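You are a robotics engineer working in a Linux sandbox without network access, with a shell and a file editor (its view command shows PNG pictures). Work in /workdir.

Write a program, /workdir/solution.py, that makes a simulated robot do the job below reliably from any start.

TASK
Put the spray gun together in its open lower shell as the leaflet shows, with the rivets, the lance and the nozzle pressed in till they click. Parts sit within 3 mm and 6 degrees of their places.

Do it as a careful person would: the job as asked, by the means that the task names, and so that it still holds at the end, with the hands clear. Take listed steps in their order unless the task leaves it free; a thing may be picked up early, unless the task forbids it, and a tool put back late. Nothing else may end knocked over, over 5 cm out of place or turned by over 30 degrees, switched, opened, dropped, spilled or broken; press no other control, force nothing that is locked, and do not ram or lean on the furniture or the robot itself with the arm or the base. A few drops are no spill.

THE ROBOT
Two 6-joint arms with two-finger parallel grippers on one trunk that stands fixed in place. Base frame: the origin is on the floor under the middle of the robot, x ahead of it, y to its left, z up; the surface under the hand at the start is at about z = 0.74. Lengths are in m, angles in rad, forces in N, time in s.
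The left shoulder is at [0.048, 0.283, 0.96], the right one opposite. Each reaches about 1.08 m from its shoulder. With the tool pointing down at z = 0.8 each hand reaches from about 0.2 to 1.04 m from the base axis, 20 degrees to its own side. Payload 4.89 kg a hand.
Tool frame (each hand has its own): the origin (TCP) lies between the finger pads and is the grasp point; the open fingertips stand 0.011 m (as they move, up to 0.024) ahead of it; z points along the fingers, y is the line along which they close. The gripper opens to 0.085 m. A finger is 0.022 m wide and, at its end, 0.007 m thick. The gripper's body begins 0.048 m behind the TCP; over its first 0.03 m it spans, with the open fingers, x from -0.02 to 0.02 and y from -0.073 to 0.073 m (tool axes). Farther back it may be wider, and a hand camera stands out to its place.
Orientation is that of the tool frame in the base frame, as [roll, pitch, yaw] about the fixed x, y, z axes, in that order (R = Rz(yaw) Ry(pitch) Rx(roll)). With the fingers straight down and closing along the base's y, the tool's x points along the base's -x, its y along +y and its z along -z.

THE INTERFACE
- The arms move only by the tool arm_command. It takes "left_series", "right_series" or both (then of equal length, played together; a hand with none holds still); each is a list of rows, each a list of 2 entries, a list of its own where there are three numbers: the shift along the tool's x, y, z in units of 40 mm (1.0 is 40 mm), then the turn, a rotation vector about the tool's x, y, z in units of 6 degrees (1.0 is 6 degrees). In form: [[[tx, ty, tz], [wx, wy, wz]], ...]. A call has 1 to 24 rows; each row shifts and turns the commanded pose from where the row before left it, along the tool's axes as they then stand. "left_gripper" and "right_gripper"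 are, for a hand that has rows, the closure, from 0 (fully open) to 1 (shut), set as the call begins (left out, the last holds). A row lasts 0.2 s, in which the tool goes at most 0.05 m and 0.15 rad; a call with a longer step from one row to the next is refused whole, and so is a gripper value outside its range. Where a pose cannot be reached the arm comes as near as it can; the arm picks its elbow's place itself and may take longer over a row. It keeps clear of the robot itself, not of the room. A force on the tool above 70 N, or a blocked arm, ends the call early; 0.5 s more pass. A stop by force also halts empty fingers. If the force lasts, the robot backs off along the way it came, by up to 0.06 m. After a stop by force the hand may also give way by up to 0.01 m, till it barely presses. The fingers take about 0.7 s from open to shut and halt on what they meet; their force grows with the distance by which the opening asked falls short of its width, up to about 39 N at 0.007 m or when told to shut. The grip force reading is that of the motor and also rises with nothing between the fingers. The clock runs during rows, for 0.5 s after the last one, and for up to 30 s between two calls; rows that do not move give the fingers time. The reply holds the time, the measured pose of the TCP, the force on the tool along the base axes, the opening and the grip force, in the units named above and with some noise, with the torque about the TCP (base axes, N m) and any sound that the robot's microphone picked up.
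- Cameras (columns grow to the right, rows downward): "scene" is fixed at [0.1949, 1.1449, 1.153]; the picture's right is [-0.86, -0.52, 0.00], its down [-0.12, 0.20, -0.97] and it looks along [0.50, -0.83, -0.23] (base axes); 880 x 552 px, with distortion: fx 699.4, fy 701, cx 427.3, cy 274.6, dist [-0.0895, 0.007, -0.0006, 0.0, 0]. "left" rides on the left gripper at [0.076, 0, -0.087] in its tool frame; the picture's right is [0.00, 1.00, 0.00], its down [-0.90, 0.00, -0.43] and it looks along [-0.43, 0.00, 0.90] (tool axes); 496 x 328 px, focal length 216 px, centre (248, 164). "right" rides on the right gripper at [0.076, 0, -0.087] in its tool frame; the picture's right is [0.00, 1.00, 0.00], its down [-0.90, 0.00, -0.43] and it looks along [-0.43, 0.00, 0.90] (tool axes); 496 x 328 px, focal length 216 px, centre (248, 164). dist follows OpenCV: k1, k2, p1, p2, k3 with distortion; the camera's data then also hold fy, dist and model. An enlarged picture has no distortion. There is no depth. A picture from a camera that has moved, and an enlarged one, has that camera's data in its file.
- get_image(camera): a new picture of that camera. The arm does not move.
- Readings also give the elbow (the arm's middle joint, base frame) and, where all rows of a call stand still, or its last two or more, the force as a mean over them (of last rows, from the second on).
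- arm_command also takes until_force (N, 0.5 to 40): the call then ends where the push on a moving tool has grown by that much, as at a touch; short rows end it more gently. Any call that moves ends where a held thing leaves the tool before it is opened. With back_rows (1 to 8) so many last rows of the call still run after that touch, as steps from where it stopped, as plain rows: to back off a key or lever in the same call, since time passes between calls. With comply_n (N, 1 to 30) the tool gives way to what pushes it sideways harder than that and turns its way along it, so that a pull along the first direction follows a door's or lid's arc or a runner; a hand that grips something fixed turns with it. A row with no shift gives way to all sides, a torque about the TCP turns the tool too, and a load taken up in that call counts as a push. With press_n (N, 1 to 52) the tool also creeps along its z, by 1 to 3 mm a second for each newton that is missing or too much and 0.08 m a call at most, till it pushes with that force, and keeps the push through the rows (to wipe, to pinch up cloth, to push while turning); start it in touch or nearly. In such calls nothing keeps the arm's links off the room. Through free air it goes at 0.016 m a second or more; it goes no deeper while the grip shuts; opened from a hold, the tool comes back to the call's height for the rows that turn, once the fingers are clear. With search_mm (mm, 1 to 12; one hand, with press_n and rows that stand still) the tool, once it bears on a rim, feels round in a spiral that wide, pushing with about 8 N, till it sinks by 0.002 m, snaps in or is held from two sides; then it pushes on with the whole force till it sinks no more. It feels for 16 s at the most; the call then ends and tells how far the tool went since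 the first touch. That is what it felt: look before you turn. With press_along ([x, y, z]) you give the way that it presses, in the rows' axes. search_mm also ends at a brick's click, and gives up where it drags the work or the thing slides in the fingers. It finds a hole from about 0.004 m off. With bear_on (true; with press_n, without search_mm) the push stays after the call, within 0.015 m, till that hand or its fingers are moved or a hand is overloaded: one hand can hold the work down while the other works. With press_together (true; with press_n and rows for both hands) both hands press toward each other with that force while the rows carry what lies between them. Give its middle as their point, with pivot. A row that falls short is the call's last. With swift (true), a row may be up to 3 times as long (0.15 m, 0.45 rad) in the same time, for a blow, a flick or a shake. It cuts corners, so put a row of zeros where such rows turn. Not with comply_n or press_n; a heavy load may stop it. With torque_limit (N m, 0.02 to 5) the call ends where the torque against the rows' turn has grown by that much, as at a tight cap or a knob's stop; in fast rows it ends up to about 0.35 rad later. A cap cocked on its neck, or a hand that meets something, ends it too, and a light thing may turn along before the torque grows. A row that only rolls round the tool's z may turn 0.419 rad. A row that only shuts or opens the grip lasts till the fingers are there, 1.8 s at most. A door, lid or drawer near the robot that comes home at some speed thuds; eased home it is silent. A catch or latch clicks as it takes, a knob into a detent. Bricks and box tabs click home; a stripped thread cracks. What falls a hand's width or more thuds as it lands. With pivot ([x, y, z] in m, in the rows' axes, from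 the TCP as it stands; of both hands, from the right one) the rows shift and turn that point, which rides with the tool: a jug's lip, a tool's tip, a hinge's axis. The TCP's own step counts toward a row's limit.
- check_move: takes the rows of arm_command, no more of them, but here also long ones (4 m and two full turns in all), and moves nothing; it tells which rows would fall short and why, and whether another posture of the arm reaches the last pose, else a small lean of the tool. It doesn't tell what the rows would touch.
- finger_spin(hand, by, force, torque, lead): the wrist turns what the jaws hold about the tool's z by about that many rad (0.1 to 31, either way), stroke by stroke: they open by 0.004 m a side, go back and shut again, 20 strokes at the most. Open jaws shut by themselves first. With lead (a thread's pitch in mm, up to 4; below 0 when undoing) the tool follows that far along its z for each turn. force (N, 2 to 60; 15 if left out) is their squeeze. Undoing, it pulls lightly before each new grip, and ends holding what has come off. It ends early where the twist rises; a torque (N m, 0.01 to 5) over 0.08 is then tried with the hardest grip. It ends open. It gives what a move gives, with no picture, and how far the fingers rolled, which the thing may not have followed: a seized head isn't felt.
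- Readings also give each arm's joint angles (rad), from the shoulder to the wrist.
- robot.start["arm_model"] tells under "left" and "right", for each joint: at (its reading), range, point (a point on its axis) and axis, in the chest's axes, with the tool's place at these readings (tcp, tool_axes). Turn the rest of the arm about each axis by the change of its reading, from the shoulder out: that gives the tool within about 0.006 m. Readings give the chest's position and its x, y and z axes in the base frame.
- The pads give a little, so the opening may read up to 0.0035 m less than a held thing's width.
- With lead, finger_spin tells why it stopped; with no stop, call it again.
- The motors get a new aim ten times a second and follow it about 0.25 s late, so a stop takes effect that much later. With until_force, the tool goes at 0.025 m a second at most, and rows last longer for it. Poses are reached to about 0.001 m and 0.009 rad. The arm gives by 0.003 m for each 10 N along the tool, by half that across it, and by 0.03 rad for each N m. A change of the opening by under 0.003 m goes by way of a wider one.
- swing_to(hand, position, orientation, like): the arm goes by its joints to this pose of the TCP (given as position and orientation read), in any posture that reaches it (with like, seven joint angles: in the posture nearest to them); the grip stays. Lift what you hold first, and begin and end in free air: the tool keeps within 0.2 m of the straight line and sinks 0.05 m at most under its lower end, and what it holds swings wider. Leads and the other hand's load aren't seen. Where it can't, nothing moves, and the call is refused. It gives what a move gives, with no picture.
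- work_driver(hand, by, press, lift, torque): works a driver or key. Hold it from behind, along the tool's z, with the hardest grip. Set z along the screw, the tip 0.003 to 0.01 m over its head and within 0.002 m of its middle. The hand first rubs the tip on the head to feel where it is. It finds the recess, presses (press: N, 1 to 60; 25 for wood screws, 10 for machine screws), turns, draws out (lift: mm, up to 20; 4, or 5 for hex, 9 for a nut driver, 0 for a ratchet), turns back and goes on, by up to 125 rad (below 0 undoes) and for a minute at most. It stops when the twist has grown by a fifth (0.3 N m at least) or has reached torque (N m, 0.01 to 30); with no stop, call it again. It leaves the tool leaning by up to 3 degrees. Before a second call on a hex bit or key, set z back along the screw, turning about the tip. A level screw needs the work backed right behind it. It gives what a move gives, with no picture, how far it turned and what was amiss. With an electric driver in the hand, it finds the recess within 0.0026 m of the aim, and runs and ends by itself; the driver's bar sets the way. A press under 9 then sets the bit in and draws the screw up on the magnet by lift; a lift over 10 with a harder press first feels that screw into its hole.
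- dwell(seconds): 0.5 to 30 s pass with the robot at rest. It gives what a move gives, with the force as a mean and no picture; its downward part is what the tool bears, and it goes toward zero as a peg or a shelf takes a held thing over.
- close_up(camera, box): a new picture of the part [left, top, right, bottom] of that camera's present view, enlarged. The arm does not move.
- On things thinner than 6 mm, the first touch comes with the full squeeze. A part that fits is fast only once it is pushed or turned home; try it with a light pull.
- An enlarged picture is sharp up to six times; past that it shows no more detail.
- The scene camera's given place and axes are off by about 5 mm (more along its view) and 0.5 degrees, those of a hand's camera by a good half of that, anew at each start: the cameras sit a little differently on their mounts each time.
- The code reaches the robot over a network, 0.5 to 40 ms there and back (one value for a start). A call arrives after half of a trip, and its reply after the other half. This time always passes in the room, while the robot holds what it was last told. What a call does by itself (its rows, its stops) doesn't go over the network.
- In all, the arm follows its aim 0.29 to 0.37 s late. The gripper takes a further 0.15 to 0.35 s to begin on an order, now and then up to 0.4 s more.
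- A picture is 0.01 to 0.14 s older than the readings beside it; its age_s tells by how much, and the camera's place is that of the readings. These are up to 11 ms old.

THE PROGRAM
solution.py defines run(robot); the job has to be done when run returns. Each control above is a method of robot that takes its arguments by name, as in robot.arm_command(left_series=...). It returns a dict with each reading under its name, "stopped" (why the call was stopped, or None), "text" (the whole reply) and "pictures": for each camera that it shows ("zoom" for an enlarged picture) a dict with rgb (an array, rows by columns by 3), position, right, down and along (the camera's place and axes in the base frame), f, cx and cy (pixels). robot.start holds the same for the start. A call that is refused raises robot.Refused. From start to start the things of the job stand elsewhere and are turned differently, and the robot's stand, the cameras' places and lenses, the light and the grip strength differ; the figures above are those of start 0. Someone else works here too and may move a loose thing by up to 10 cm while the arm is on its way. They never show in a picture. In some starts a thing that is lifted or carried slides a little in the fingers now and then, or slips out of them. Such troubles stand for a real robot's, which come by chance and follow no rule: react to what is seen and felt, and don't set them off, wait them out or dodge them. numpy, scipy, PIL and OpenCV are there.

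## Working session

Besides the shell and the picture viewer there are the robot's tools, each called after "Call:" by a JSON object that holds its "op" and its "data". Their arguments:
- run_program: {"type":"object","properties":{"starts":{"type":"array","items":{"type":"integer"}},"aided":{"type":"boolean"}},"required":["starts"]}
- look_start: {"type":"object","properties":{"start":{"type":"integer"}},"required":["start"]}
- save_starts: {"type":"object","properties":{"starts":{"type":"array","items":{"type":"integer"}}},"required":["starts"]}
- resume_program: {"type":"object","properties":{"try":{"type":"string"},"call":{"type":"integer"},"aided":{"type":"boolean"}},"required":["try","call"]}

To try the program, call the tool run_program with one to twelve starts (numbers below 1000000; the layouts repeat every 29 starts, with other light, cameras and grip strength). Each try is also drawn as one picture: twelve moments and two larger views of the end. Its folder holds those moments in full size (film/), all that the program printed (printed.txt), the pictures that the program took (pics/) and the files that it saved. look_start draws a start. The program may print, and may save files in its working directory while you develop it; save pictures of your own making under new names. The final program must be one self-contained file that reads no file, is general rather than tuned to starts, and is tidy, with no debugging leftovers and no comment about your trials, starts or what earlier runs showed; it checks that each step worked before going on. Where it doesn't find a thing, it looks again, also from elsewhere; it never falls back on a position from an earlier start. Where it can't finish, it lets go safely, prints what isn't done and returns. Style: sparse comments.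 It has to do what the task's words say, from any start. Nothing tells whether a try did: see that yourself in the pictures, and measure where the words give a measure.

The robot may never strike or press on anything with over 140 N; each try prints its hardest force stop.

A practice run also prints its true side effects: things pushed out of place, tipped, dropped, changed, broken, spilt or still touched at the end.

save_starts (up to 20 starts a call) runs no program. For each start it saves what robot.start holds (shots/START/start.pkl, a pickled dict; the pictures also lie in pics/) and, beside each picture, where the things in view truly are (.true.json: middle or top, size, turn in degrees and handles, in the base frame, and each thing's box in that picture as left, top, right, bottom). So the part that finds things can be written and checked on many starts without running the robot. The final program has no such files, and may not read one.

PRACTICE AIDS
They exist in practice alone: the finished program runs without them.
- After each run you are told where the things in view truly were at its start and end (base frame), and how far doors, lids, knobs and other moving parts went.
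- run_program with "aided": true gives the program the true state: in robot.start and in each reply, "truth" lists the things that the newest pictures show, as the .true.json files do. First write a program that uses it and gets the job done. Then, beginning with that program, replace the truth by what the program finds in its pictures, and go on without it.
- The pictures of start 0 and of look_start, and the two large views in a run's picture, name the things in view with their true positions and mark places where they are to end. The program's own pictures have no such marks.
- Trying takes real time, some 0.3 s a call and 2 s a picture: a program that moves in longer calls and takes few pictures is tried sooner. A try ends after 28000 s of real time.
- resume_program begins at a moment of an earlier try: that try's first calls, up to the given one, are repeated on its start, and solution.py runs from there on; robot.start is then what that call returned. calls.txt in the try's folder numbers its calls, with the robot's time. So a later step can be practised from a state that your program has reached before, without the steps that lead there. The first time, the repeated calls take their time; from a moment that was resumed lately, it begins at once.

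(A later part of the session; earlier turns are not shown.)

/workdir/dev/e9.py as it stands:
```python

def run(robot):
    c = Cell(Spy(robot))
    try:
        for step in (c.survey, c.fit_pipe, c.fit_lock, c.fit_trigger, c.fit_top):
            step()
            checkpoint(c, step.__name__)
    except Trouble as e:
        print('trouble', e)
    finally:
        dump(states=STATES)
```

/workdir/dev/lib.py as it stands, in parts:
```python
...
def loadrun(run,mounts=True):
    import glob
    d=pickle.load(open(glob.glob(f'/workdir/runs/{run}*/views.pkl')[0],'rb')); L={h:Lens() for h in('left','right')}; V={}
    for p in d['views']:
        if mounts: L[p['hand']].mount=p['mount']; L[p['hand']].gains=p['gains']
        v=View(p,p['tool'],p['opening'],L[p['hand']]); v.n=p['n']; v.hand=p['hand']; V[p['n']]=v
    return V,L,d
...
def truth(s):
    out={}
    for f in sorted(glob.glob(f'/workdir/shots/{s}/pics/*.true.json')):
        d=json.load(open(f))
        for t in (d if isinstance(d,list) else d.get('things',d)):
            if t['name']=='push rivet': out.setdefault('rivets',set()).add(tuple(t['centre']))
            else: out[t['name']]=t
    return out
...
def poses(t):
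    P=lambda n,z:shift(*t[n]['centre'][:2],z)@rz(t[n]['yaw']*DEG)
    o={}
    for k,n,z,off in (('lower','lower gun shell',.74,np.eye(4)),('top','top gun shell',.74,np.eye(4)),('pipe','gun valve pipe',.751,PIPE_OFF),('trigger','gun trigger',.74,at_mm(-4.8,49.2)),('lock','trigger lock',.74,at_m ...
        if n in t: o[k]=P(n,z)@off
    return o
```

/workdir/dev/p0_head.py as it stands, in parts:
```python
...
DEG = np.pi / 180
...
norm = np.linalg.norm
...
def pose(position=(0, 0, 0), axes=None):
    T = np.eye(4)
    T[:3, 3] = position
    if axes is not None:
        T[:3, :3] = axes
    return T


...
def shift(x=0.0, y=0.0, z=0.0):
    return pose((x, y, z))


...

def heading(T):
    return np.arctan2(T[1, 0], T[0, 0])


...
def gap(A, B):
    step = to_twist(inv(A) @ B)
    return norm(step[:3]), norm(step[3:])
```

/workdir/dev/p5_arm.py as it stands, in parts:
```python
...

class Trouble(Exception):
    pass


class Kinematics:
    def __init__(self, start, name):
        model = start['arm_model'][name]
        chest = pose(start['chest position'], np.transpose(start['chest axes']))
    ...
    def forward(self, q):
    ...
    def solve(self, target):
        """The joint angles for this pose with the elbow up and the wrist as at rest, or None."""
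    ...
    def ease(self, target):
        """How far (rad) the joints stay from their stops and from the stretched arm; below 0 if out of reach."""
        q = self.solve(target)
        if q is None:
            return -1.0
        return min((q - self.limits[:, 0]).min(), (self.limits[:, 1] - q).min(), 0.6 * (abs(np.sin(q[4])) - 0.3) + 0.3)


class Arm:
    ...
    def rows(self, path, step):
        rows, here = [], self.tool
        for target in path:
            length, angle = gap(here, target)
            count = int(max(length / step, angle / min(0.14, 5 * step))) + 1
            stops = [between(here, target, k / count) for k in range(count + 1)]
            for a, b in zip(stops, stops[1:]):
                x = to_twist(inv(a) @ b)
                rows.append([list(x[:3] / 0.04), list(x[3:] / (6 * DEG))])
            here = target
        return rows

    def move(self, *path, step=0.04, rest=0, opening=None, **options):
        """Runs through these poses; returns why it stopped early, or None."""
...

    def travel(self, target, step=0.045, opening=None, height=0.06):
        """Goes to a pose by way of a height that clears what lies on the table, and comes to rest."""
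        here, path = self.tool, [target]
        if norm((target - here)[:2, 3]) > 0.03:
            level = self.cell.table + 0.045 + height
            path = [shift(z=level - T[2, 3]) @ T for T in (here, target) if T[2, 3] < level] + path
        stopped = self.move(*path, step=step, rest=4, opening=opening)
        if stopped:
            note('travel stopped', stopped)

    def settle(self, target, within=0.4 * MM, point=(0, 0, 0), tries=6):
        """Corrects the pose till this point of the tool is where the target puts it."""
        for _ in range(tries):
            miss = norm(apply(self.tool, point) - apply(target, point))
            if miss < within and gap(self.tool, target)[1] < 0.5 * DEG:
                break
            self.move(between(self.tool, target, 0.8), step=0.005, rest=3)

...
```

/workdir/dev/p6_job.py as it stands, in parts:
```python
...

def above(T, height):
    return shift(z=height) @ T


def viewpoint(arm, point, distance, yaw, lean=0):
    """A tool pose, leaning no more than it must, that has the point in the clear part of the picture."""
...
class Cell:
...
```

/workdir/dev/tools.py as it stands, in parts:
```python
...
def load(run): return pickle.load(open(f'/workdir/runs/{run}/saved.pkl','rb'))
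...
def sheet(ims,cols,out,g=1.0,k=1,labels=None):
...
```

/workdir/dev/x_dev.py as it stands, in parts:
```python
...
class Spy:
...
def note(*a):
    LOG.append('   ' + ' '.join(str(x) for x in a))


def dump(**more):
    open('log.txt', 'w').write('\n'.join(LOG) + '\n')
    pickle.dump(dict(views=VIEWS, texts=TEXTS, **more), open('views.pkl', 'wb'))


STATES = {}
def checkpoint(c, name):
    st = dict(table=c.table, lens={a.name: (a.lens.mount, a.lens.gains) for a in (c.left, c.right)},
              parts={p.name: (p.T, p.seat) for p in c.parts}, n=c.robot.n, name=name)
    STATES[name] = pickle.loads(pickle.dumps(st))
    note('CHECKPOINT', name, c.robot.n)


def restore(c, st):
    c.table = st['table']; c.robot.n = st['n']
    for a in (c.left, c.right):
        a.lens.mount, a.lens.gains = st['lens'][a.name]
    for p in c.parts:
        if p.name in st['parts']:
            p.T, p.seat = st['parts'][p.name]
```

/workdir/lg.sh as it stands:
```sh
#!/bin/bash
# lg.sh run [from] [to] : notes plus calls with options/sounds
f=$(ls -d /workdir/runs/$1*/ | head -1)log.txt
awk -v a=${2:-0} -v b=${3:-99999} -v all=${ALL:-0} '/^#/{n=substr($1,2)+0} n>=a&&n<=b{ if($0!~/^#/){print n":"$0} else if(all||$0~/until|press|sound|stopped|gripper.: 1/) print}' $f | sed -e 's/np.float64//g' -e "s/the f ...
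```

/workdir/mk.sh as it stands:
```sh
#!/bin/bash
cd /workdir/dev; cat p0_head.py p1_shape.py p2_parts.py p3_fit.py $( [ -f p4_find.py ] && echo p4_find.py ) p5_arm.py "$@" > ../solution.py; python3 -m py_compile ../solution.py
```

View /workdir/pics/leaf.png

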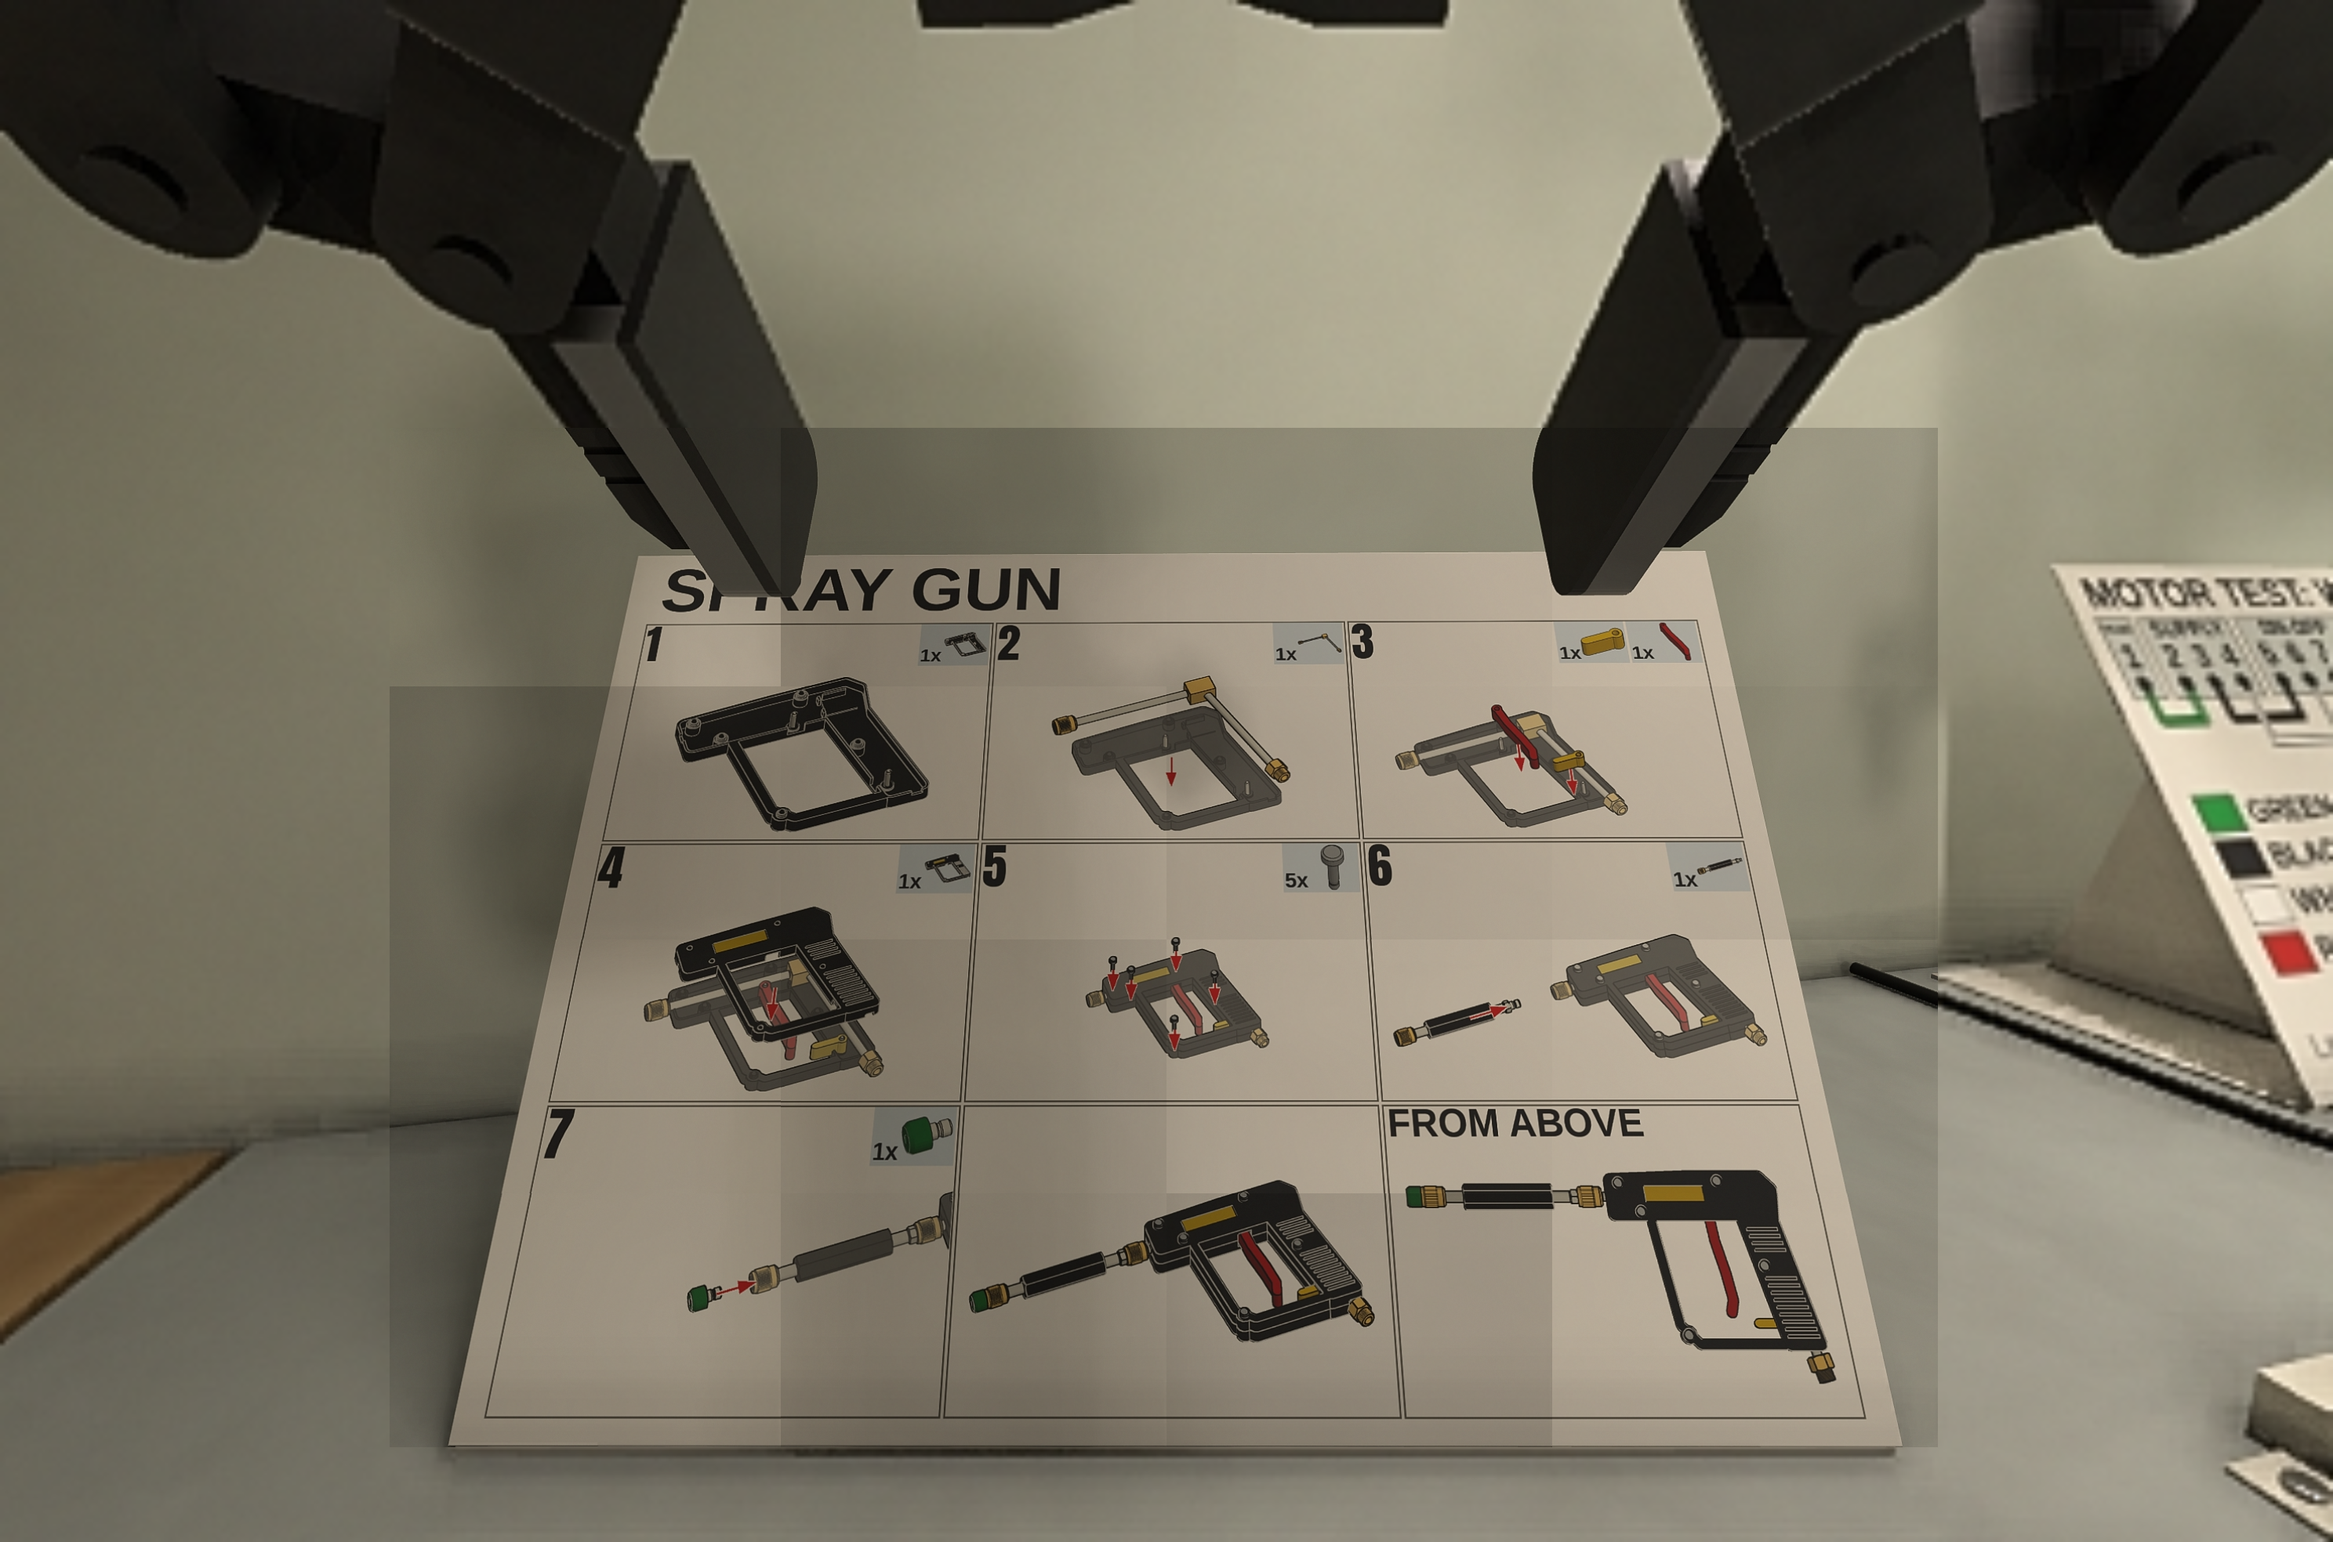

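```bash
cd /workdir && python3 - <<'E'
exec(open('dev/lib.py').read())
V,L,d=loadrun('012')
tl.sheet([V[n].rgb for n in (77,78,79,80)],2,'s1.png',0.7,1.6)
for n,t in d['texts']:
    if n in (64,81,85): print(n,t[:1500]); print()
E
```

```text
64 t: 69.9
left_position: [0.9071, 0.0312, 0.7805]
left_orientation: [2.998, 0.009, 1.56]
left_ft_force: [0.1, -0.6, -2.4]
left_moment: [0.05, -0.07, -0.07]
left_grip_width: 0.0096
left_gripper_force: 38.6
left_joint angles: [0.295, 1.276, 0.0, 0.494, 1.908, 1.602, -1.288]
left_elbow: [0.4464, 0.2944, 1.0814]
right_position: [0.5797, -0.3615, 0.9776]
right_orientation: [3.141, 0.0, 3.14]
right_ft_force: [0.5, 0.4, -0.4]
right_moment: [0.0, -0.03, 0.02]
right_grip_width: 0.0851
right_gripper_force: 0.0
right_joint angles: [-0.147, 0.115, 0.0, 1.883, 1.998, 1.571, -0.145]
right_elbow: [0.1086, -0.4207, 1.3855]
left joints allow a turn about the tool's z of: [1.745, -4.189]
chest position: [0.0001, 0.0001, 0.96]
chest axes: [[1.0, 0.0, -0.0001], [0.0, 1.0, 0.0], [0.0001, 0.0, 1.0]]
stopped in row 10 (left hand): the force on the tool changed by as much as was asked; the commanded pose now lies on the row's line, as far along as the tool got

81 t: 87.8
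left_position: [0.8184, 0.2479, 0.8547]
left_orientation: [3.091, -0.065, 0.04]
left_ft_force: [0.4, -0.2, -1.0]
left_moment: [-0.03, -0.01, -0.01]
left_grip_width: 0.0848
left_gripper_force: 0.0
left_joint angles: [0.035, 0.773, 0.0, 1.26, 2.103, 1.525, -3.065]
left_elbow: [0.3592, 0.3983, 1.2658]
left hand out of reach, approached as far as the arm can: row 12 (row 12: joint 6 at its end (1 is at the shoulder); short by 0.012 m and 0.087 rad)
right_position: [0.5797, -0.3613, 0.9777]
right_orientation: [3.141, 0.0, 3.14]
right_ft_force: [0.7, -0.4, 0.7]
right_moment: [-0.03, 0.01, -0.02]
right_grip_width: 0.0851
right_gripper_force: 0.0
right_joint angles: [-0.147, 0.115, 0.0, 1.883, 1.998, 1.571, -0.145]
right_elbow: [0.1086, -0.4207, 1.3855]
left joints allow a turn about the tool's z of: [0.0, -6.109]
chest position: [-0.0, 0.0001, 0.96]
chest axes: [[1.0, 0.0001, 0.0], [-0.0001, 1.0, 0.0], [0.0, 0.0, 1.0]]

85 t: 91.2
left_position: [0.8179, 0.2486, 0.8532]
left_orientation: [3.091, -0.065, 0.042]
left_ft_force: [0.3, -0.1, -0.7]
left_moment: [0.01, 0.02, -0.01]
left_grip_width: 0.0243
left_gripper_force: 0.0
left_joint angles: [0.035, 0.773, 0.0, 1.264, 2.105, 1.525, -3.065]
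left_elbow: [0.3555, 0.4041, 1.2644]
left hand out of reach, approached as far as the arm can: row 1 (row 1: joint 6 at its end (1 is at the shoulder); short by 0.003 m and 0.017 rad)
right_position: [0.5797, -0.3615, 0.9776]
right_orientation: [3.141, 0.0, 3.14]
right_ft_force: [-0.3, 0.2, -0.9]
right_moment: [0.01, 0.01, 0.0]
right_grip_width: 0.0851
right_gripper_force: 0.0
right_joint angles: [-0.147, 0.115, 0.0, 1.883, 1.998, 1.571, -0.145]
right_elbow: [0.1086, -0.4207, 1.3855]
left joints allow a turn about the tool's z of: [0.0, -6.109]
chest position: [-0.0, 0.0001, 0.96]
chest axes: [[1.0, 0.0, 0.0], [0.0, 1.0, 0.0], [0.0, 0.0, 1.0]]
```

View /workdir/pics/s1.png

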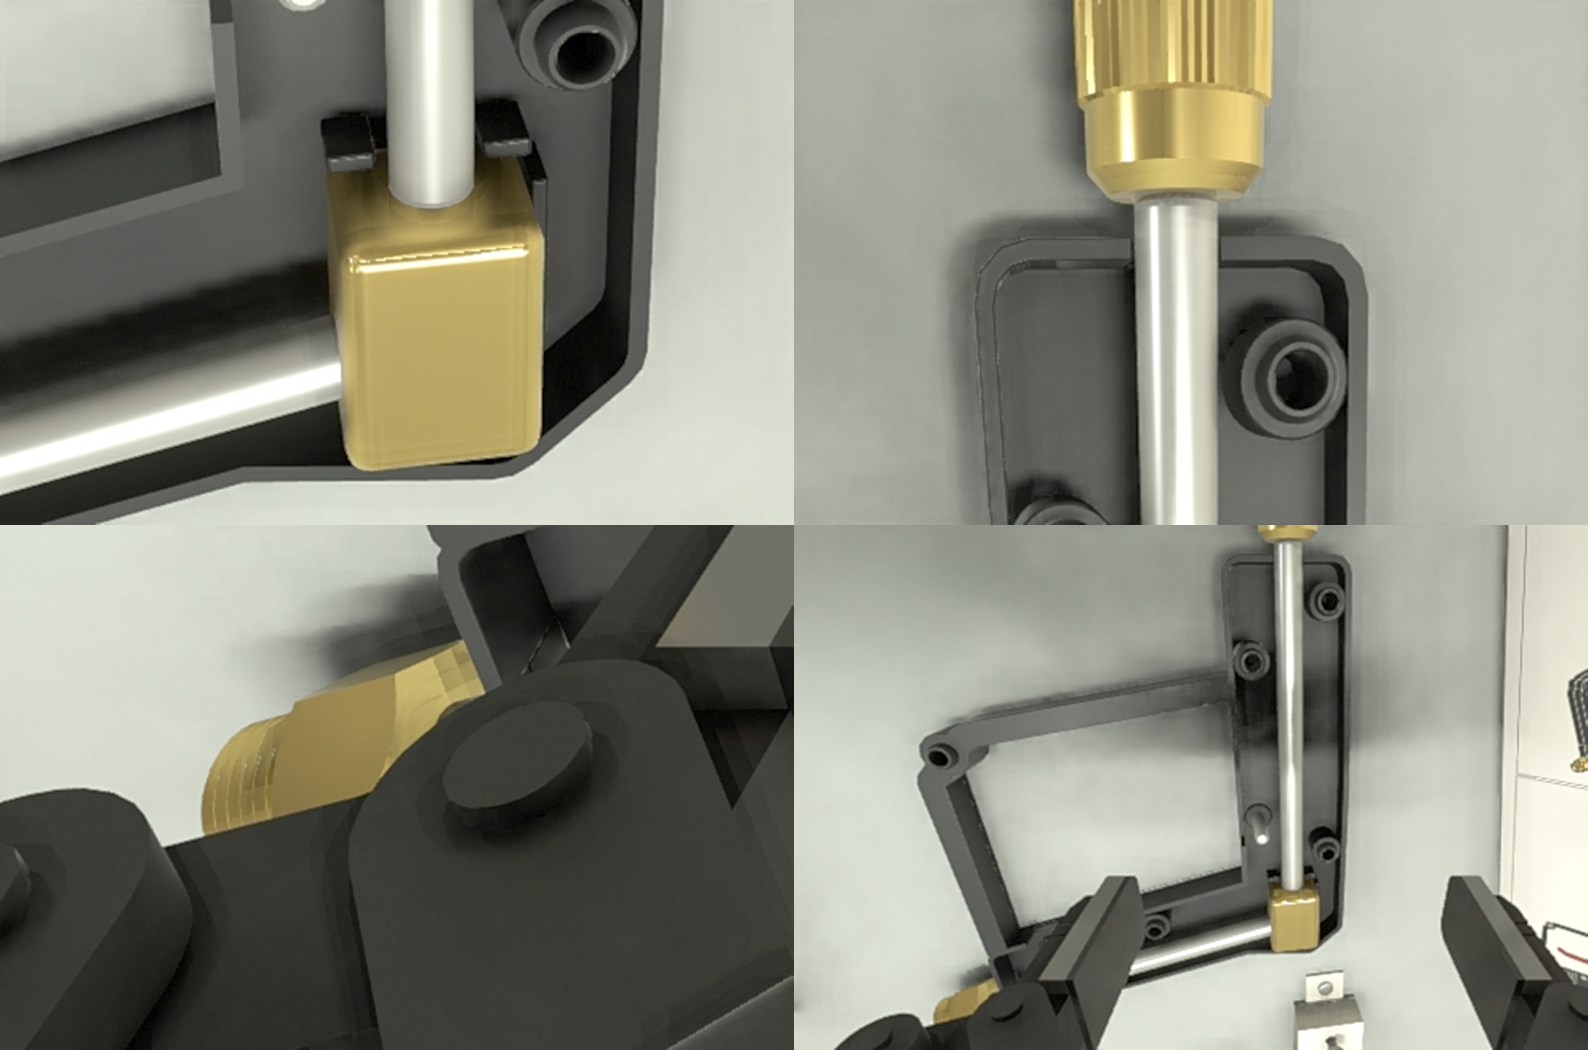

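```bash
cd /workdir && python3 - <<'E'
exec(open('dev/lib.py').read())
for s in range(29):
    P=poses(truth(s))
    print(s,' | '.join('%s %3.0f %4.0f %4.0f'%(k[:4],*(T[:2,3]*1000),heading(T)/DEG) for k,T in P.items()))
E
```

```text
0 lowe 848   13  -90 | top 788 -272  -91 | pipe 889  288  -65 | trig 823  268  -80 | lock 765  414  -71 | lanc 638    7  -86
1 lowe 815   20 -102 | top 768 -231  -89 | pipe 846  257  -98 | trig 732  177  -99 | lock 785  310 -113 | lanc 665   48  -86
2 lowe 822   34  -93 | top 723 -236  -95 | pipe 831  279  -98 | trig 866  203  -80 | lock 678  358  -88 | lanc 670   59 -100
3 lowe 898    9  -92 | top 722 -269  -86 | pipe 904  242  -89 | trig 861  292  -54 | lock 628  313 -121 | lanc 667   13 -120
4 lowe 821   32  -95 | top 771 -236  -94 | pipe 929  322  -75 | trig 787  287  -68 | lock 657  278  -99 | lanc 657  -12  -77
5 lowe 878   14  -96 | top 746 -269  -98 | pipe 935  283  -69 | trig 768  245  -66 | lock 687  380  -83 | lanc 722   30  -89
6 lowe 885   26  -93 | top 782 -247  -92 | pipe 856  223  -99 | trig 846  287  -71 | lock 647  332 -131 | lanc 662  -10  -76
7 lowe 838   26  -85 | top 774 -234  -82 | pipe 849  253 -109 | trig 742  226  -60 | lock 707  323  -77 | lanc 685   33 -103
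8 lowe 848   13  -90 | top 740 -222  -87 | pipe 899  213 -101 | trig 875  342 -114 | lock 663  315  -75 | lanc 670    3  -67
9 lowe 839   44  -93 | top 734 -224 -112 | pipe 809  254  -89 | trig 713  319  -72 | lock 832  351  -77 | lanc 634   68  -98
10 lowe 869   46 -106 | top 799 -240  -92 | pipe 887  288  -96 | trig 873  208  -89 | lock 819  280 -100 | lanc 634  -57  -85
11 lowe 864   39  -92 | top 751 -249  -77 | pipe 839  301  -81 | trig 721  281  -68 | lock 787  328  -59 | lanc 692   58  -91
12 lowe 848   27  -87 | top 758 -239  -97 | pipe 888  299  -66 | trig 828  296 -111 | lock 705  367  -65 | lanc 665    1  -77
13 lowe 838   22  -83 | top 758 -267  -81 | pipe 841  268  -93 | trig 795  288  -83 | lock 788  392 -121 | lanc 647   27  -81
14 lowe 892   19  -78 | top 748 -258  -94 | pipe 810  235  -96 | trig 720  151  -96 | lock 672  245  -72 | lanc 704    0  -97
15 lowe 873   19 -100 | top 747 -242  -98 | pipe 855  271  -77 | trig 722  253  -90 | lock 740  323 -112 | lanc 648   10  -73
16 lowe 861   42  -82 | top 755 -253  -91 | pipe 811  291  -82 | trig 773  317  -49 | lock 829  400  -91 | lanc 699   49  -76
17 lowe 836   14  -82 | top 742 -263  -99 | pipe 833  272 -105 | trig 730  173  -87 | lock 715  342 -124 | lanc 666   -1  -74
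18 lowe 800   20  -84 | top 760 -262  -69 | pipe 875  254  -86 | trig 849  241  -90 | lock 699  228  -67 | lanc 622  -18  -92
19 lowe 841    9  -87 | top 773 -231  -88 | pipe 857  218 -102 | trig 839  333  -59 | lock 678  251 -117 | lanc 695   20  -81
20 lowe 823   12  -82 | top 763 -264  -78 | pipe 858  232  -98 | trig 806  295 -110 | lock 714  378 -125 | lanc 664   26  -82
21 lowe 831   20  -78 | top 786 -274  -94 | pipe 930  299  -89 | trig 756  188  -88 | lock 663  244  -62 | lanc 677   14  -95
22 lowe 840   10  -89 | top 742 -248  -78 | pipe 843  215  -90 | trig 713  257  -53 | lock 795  335  -70 | lanc 671  -17 -119
23 lowe 844   35  -77 | top 729 -256  -86 | pipe 949  293  -76 | trig 742  255 -124 | lock 660  391 -102 | lanc 655   89  -76
24 lowe 808    9  -92 | top 764 -270  -91 | pipe 895  301  -65 | trig 793  330  -70 | lock 777  398 -119 | lanc 634    3 -101
25 lowe 876   41  -96 | top 769 -276  -88 | pipe 913  279  -95 | trig 810  331  -77 | lock 636  287 -135 | lanc 722   84  -95
26 lowe 845   52  -95 | top 715 -190  -91 | pipe 877  281  -96 | trig 742  332  -91 | lock 813  353  -71 | lanc 690   33 -100
27 lowe 853   22  -84 | top 781 -267  -89 | pipe 890  228 -113 | trig 747  325  -90 | lock 704  381 -132 | lanc 645  105  -81
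28 lowe 864   56  -79 | top 736 -250  -76 | pipe 846  283  -97 | trig 794  292 -104 | lock 775  354  -81 | lanc 698   83  -96
```

```bash
cd /workdir && python3 - <<'E'
import re
p='dev/p5_arm.py'; s=open(p).read()
s=s.replace('''class Trouble(Exception):
    pass
''','''class Trouble(Exception):
    """The job can't go on."""


class Mishap(Exception):
    """A step went wrong in a way that another try may mend."""
''')
s=s.replace('''        return min((q - self.limits[:, 0]).min(), (self.limits[:, 1] - q).min(), 0.6 * (abs(np.sin(q[4])) - 0.3) + 0.3)
''','''        room = np.minimum(q - self.limits[:, 0], self.limits[:, 1] - q) + [0, 0, 0, 0, 0, 0.2]
        return min(room.min(), 0.6 * abs(np.sin(q[4])) + 0.12)

    def route(self, start, end):
        """Poses along the straight way that turn the wrist the way round that its stops allow."""
        a, b = self.solve(start), self.solve(end)
        if a is None or b is None or abs(a[5] - b[5]) < 2:
            return [end]
        return [pose((start + k * (end - start))[:3, 3], self.forward(a + k * (b - a))[0][:3, :3])
                for k in (1 / 3, 2 / 3)] + [end]
''')
a=s.index('    def travel('); b=s.index('    def settle(')
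s=s[:a]+'''    def travel(self, target, step=0.045, opening=None, height=0.06):
        """Goes to a pose by way of a height that clears what lies on the table, and comes to rest."""
        start, end = self.tool, target
        if norm((start - end)[:2, 3]) > 0.03:
            level = self.cell.table + 0.045 + height
            start, end = (above(T, max(level - T[2, 3], 0)) for T in (start, end))
        path = [start, *self.kinematics.route(start, end), target]
        stopped = self.move(*path, step=step, rest=4, opening=opening)
        miss, twist = gap(self.tool, target)
        if stopped or miss > 0.008 or twist > 3 * DEG:
            raise Mishap(f'the {self.name} hand did not arrive')

'''+s[b:]
s=s.replace('''            length, angle = gap(here, target)
            count =''','''            length, angle = gap(here, target)
            if length < 1e-6 and angle < 1e-6:
                continue
            count =''')
open(p,'w').write(s)
p='dev/p6_job.py'; s=open(p).read()
s=s.replace('''def above(T, height):
    return shift(z=height) @ T


''','')
open(p,'w').write(s)
p='dev/p0_head.py'; s=open(p).read()
s=s.replace('''def heading(T):''','''def above(T, height):
    return shift(z=height) @ T


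def heading(T):''')
open(p,'w').write(s)
E
cat > rs.py <<'E'
#!/usr/bin/env python3
# rs.py RUN CHECKPOINT step1 step2 ... : writes dev/e_res.py that resumes from a checkpoint
import sys, pickle, glob, base64
run, name, *steps = sys.argv[1:]
d = pickle.load(open(glob.glob(f'/workdir/runs/{run}*/views.pkl')[0], 'rb'))
st = d['states'][name]
import numpy as np
def plain(x):
    if isinstance(x, np.ndarray): return 'np.array(%r, %r)' % (x.tolist(), str(x.dtype))
    if isinstance(x, dict): return '{' + ', '.join('%r: %s' % (k, plain(v)) for k, v in x.items()) + '}'
    if isinstance(x, (tuple, list)): return '[' + ', '.join(plain(v) for v in x) + ']'
    if isinstance(x, np.generic): return repr(x.item())
    return repr(x)
open('/workdir/dev/e_res.py', 'w').write(f'''
def run(robot):
    c = Cell(Spy(robot))
    restore(c, {plain(st)})
    try:
        for name in {steps!r}:
            (getattr(c, name) if hasattr(c, name) else lambda: globals()[name](c))()
            checkpoint(c, name)
    except (Trouble, Mishap) as e:
        print('trouble', e)
        note('TROUBLE', e)
    finally:
        dump(states=STATES)
''')
print('resume', glob.glob(f'/workdir/runs/{run}*')[0].split('/')[-1], st['n'])
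E
chmod +x rs.py && ./rs.py 012 fit_pipe fit_lock fit_trigger fit_top && ./mk.sh p6_job.py x_dev.py e_res.py && sed -n 78,83p runs/012_start0/calls.txt | cut -c1-150
```

```text
resume 012_start0 80
78 84.5 s close_up
79 84.5 s close_up
80 84.5 s close_up
81 87.8 s arm_command
82 88.7 s arm_command
83 88.8 s close_up
```

Call:
{"op": "resume_program", "data": {"try": "012_start0", "call": 80, "aided": true}}

```text
start 0: the program ran to its end; ended at 171 s after 57 calls; force stops 0; side effects: none; picture: runs/013_start0/film.png
truly, at the start (base frame, m): lower gun shell middle [0.848, 0.013, 0.754], turned -90.0 degrees; gun valve pipe middle [0.789, 0.301, 0.751], turned 130.0 degrees; gun trigger middle [0.775, 0.255, 0.75], turned -80.0 degrees; trigger lock middle [0.76, 0.428, 0.75], turned -71.0 degrees; top gun shell middle [0.788, -0.272, 0.748], turned -91.0 degrees; push rivet middle [0.93, -0.137, 0.76], turned 180.0 degrees; push rivet middle [0.93, -0.173, 0.76], turned 180.0 degrees; push rivet middle [0.93, -0.209, 0.76], turned 180.0 degrees; push rivet middle [0.93, -0.245, 0.76], turned 180.0 degrees; push rivet middle [0.93, -0.281, 0.76], turned 180.0 degrees; short lance middle [0.638, 0.007, 0.751], turned 20.0 degrees; lance nozzle middle [0.93, -0.338, 0.773], turned -167.0 degrees; black lead middle [0.693, -0.436, 0.743]; black plug middle [0.78, -0.415, 0.746], turned -90.0 degrees; black plug middle [0.78, -0.457, 0.746], turned -90.0 degrees; red lead middle [0.697, -0.53, 0.743]
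truly, at the end (base frame, m): lower gun shell middle [0.848, 0.015, 0.754], turned -91.0 degrees; gun valve pipe middle [0.825, 0.03, 0.756], turned 157.0 degrees; gun trigger middle [0.846, 0.005, 0.754], turned -90.0 degrees; trigger lock middle [0.784, -0.04, 0.755], turned -90.0 degrees; top gun shell middle [0.788, -0.272, 0.748], turned -91.0 degrees; push rivet middle [0.93, -0.137, 0.76], turned 180.0 degrees; push rivet middle [0.93, -0.173, 0.76], turned 180.0 degrees; push rivet middle [0.93, -0.209, 0.76], turned 180.0 degrees; push rivet middle [0.93, -0.245, 0.76], turned 180.0 degrees; push rivet middle [0.93, -0.281, 0.76], turned 180.0 degrees; short lance middle [0.638, 0.007, 0.751], turned 20.0 degrees; lance nozzle middle [0.93, -0.338, 0.773], turned -167.0 degrees; spray gun leaflet middle [1.1, 0.109, 0.873], turned -79.0 degrees; black lead middle [0.693, -0.436, 0.743]; black plug middle [0.78, -0.415, 0.746], turned -90.0 degrees; red lead middle [0.697, -0.53, 0.743]
trouble the trigger is not in its place
```

```bash
cd /workdir && ALL=1 ./lg.sh 013 && python3 - <<'E'
exec(open('dev/lib.py').read())
V,L,d=loadrun('013')
ns=sorted(V); print(ns)
tl.sheet([V[n].rgb for n in ns],4,'s1.png',0.7,0.9,ns)
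E
```

```text
:   choose trigger lock 1 [0]
#81 t90.1 l n24 {'left_gripper': 0.0} p[772.4, 389.8, 858.0] F[-0.2, 1.1, 0.5] M[-0.04, -0.01, 0.0] w84.8 g0 
#82 t92.2 l n7 {'left_gripper': 0.0} p[758.6, 432.3, 860.8] F[-0.2, 0.1, -1.3] M[0.02, 0.0, 0.01] w84.8 g0 
82:   measure trigger lock 0.94 [764.21 413.85 740.47 yaw -71.10 tilt -0.00 0.00] [-0.25, -0.27, 0.0, -0.0, 0.0, -0.08]
#84 t94.2 l n6 {'left_gripper': 0.71} p[757.1, 433.4, 804.6] F[-0.2, -0.1, 0.3] M[0.01, 0.01, 0.02] w23.8 g0 
#85 t95.7 l n4 {} p[757.6, 432.6, 805.7] F[-0.3, -0.1, -0.1] M[0.0, 0.0, 0.01] w23.8 g0 
#86 t98.3 l n10 {'until_force': 5} p[758.3, 433.0, 775.9] F[-0.5, -0.1, -0.4] M[-0.02, 0.01, -0.01] w23.8 g0 
#87 t100.8 l n7 {'left_gripper': 1.0} p[758.3, 433.0, 775.9] F[0.7, 0.8, 0.0] M[-0.01, -0.01, -0.02] w8.9 g39 
87:   off [0.03, 0.61, 0.43, 0.09, 0.0, -0.4]
#88 t102.1 l n3 {} p[758.2, 432.7, 781.8] F[-0.1, -0.9, 0.1] M[0.0, -0.02, -0.01] w8.9 g39 
#89 t103.6 l n4 {} p[757.6, 432.5, 820.8] F[-0.5, 0.1, 0.2] M[0.02, -0.01, -0.03] w8.9 g39 
#90 t109.1 l n24 {} p[781.4, -36.1, 807.6] F[0.1, -0.9, -0.1] M[0.01, -0.02, -0.02] w8.9 g39 
#91 t110.5 l n4 {} p[781.4, -36.0, 807.6] F[-0.3, -0.2, 0.1] M[0.0, -0.01, -0.02] w8.9 g39 
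91:   sight trigger lock [0.93 0.76] in hand [0.48, 0.04, -0.18, -0.04, -0.01, 0.01] gun [-0.42, 0.26, -0.0, 0.0, 0.0, -0.03]
#94 t112.2 l n4 {} p[782.6, -36.4, 808.3] F[0.6, 1.0, 0.6] M[-0.01, -0.02, 0.01] w8.9 g39 
#95 t113.7 l n4 {} p[783.5, -35.8, 808.5] F[-0.3, 0.0, -0.3] M[-0.01, -0.05, 0.0] w8.9 g39 
#96 t115.2 l n4 {} p[782.8, -36.1, 809.1] F[0.3, -0.2, 0.3] M[0.02, 0.0, -0.03] w8.9 g39 
#97 t116.7 l n4 {} p[782.8, -36.1, 809.1] F[-0.7, -0.2, 0.3] M[0.02, -0.02, 0.01] w8.9 g39 
#98 t118.1 l n4 {} p[782.8, -36.1, 809.1] F[0.3, 0.1, -1.2] M[0.0, -0.02, 0.0] w8.9 g39 
#99 t119.6 l n4 {} p[782.8, -36.1, 809.1] F[-0.3, 0.5, -0.5] M[0.0, -0.03, -0.02] w8.9 g39 
#100 t121.2 l n12 {'until_force': 5} p[783.2, -35.7, 800.8] F[0.1, 0.0, -0.1] M[0.01, 0.0, 0.03] w8.9 g39 {'stopped': "stopped in row 5 (left hand): the force on the tool changed by as much as was asked; the co
100:   down trigger lock 19.1 [-0.16, 0.53, 19.11, -0.05, -0.08, -0.29]
#101 t122.9 l n5 {} p[782.9, -36.0, 809.1] F[-0.7, -0.1, -0.5] M[-0.01, 0.02, -0.01] w8.9 g38 
101:   sight trigger lock [0.93 0.74] in hand [0.07, 0.01, -0.1, -0.0, 0.06, 0.0] gun [-0.87, 0.73, -0.0, -0.0, 0.0, -0.24]
#104 t124.5 l n4 {} p[783.0, -34.5, 808.9] F[0.3, 0.7, -0.3] M[0.01, 0.0, 0.03] w8.9 g39 
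#105 t127.6 l n12 {'until_force': 5} p[782.6, -34.5, 781.9] F[-0.4, 1.1, 2.2] M[-0.03, 0.0, 0.03] w8.9 g39 
105:   down trigger lock 0.2 [-0.27, -0.29, 0.24, 0.24, 0.11, 0.09]
#106 t130.1 l n7 {'left_gripper': 0.8} p[782.6, -34.6, 780.9] F[-0.1, 0.3, 0.3] M[-0.02, -0.02, 0.0] w17.0 g0 
#107 t131.6 l n4 {} p[782.6, -34.6, 805.6] F[0.0, -0.2, 0.1] M[-0.04, 0.01, -0.02] w17.0 g0 
#108 t133.7 l n7 {'left_gripper': 0.0} p[782.0, -34.5, 855.3] F[-0.7, -1.3, 0.2] M[-0.04, -0.05, 0.0] w85.2 g0 
108:   seated trigger lock [0.93 0.83] [1.6, 0.06, 0.81, 0.18, -2.09, 0.74] 1.3
108:   CHECKPOINT fit_lock 110
108:   choose trigger 1 [0]
#111 t137.1 l n13 {'left_gripper': 0.0} p[781.5, 256.8, 861.6] F[-0.4, 0.1, -0.5] M[-0.02, -0.02, -0.02] w85.2 g0 
111:   measure trigger 0.95 [822.74 268.22 740.47 yaw -80.30 tilt 0.00 -0.00] [-0.03, -0.14, 0.0, -0.0, -0.0, -0.1]
#114 t139.2 l n6 {'left_gripper': 0.69} p[781.3, 257.3, 803.7] F[-0.2, -0.2, 0.4] M[0.01, -0.02, 0.0] w26.4 g0 
#115 t140.6 l n4 {} p[782.3, 256.9, 805.3] F[-0.2, 0.0, 0.7] M[0.01, 0.0, 0.0] w26.4 g0 
#116 t143.1 l n9 {'until_force': 5} p[781.8, 257.9, 775.7] F[0.2, 0.2, 0.2] M[-0.05, 0.02, -0.07] w26.4 g0 
#117 t145.6 l n7 {'left_gripper': 1.0} p[781.7, 257.9, 775.9] F[-0.4, 0.1, 1.0] M[-0.01, 0.01, -0.01] w11.2 g39 
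117:   off [-0.08, -0.57, 0.43, 0.21, 0.34, -0.11]
#118 t146.9 l n3 {} p[783.0, 257.9, 781.7] F[-0.2, 0.0, -0.3] M[-0.02, -0.01, 0.01] w11.2 g39 
#119 t148.4 l n4 {} p[782.6, 258.8, 820.7] F[0.0, -0.1, 0.2] M[0.02, 0.01, 0.02] w10.8 g39 
#120 t152.7 l n18 {} p[850.7, 7.4, 809.3] F[0.3, -0.5, 0.8] M[-0.03, -0.02, 0.04] w10.8 g39 
120:   sight trigger [0.96 0.91] in hand [0.11, 0.68, -0.84, -0.49, 0.52, 0.39] gun [0.27, 0.43, 0.0, 0.0, 0.0, -0.02]
#125 t154.5 l n4 {} p[852.2, 6.2, 808.4] F[0.0, -0.9, -1.1] M[-0.01, -0.01, -0.01] w10.8 g39 
#126 t156.0 l n4 {} p[852.2, 6.2, 808.3] F[0.8, 0.6, 0.7] M[0.01, 0.0, -0.01] w10.8 g38 
#127 t157.5 l n4 {} p[852.2, 6.2, 808.3] F[-1.2, -0.3, -0.7] M[-0.01, -0.01, 0.0] w10.8 g39 
#128 t159.0 l n4 {} p[851.8, 7.2, 808.5] F[0.6, -0.5, -0.6] M[-0.01, 0.03, -0.02] w10.8 g39 
#129 t160.4 l n4 {} p[851.4, 7.1, 807.3] F[-0.3, -0.2, 0.9] M[-0.01, 0.03, -0.03] w10.8 g39 
#130 t161.9 l n4 {} p[852.2, 6.4, 807.5] F[0.1, 0.5, 0.1] M[0.05, -0.04, 0.0] w10.8 g39 
#131 t165.0 l n12 {'until_force': 5} p[853.1, 6.1, 780.9] F[-0.9, 0.0, 3.8] M[0.0, -0.07, 0.04] w10.8 g39 
131:   down trigger -0.0 [0.41, 1.35, -0.02, 0.2, 0.05, 0.07]
#132 t167.5 l n7 {'left_gripper': 0.79} p[853.3, 6.0, 778.9] F[0.1, 0.1, 0.5] M[0.0, 0.01, -0.02] w18.2 g0 
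#133 t169.0 l n4 {} p[853.0, 6.9, 804.0] F[0.2, -0.1, 0.9] M[0.0, 0.02, -0.01] w18.2 g0 
#134 t171.1 l n7 {'left_gripper': 0.0} p[851.6, 7.0, 854.3] F[-0.2, -0.4, 0.3] M[-0.03, -0.05, 0.04] w85.2 g0 
134:   seated trigger [0.88 0.83] [0.03, -1.27, 2.05, -0.13, 0.19, 0.71] 2.5
134:   TROUBLE the trigger is not in its place
[83, 92, 93, 102, 103, 109, 110, 112, 113, 121, 122, 123, 124, 135, 136, 137]
```

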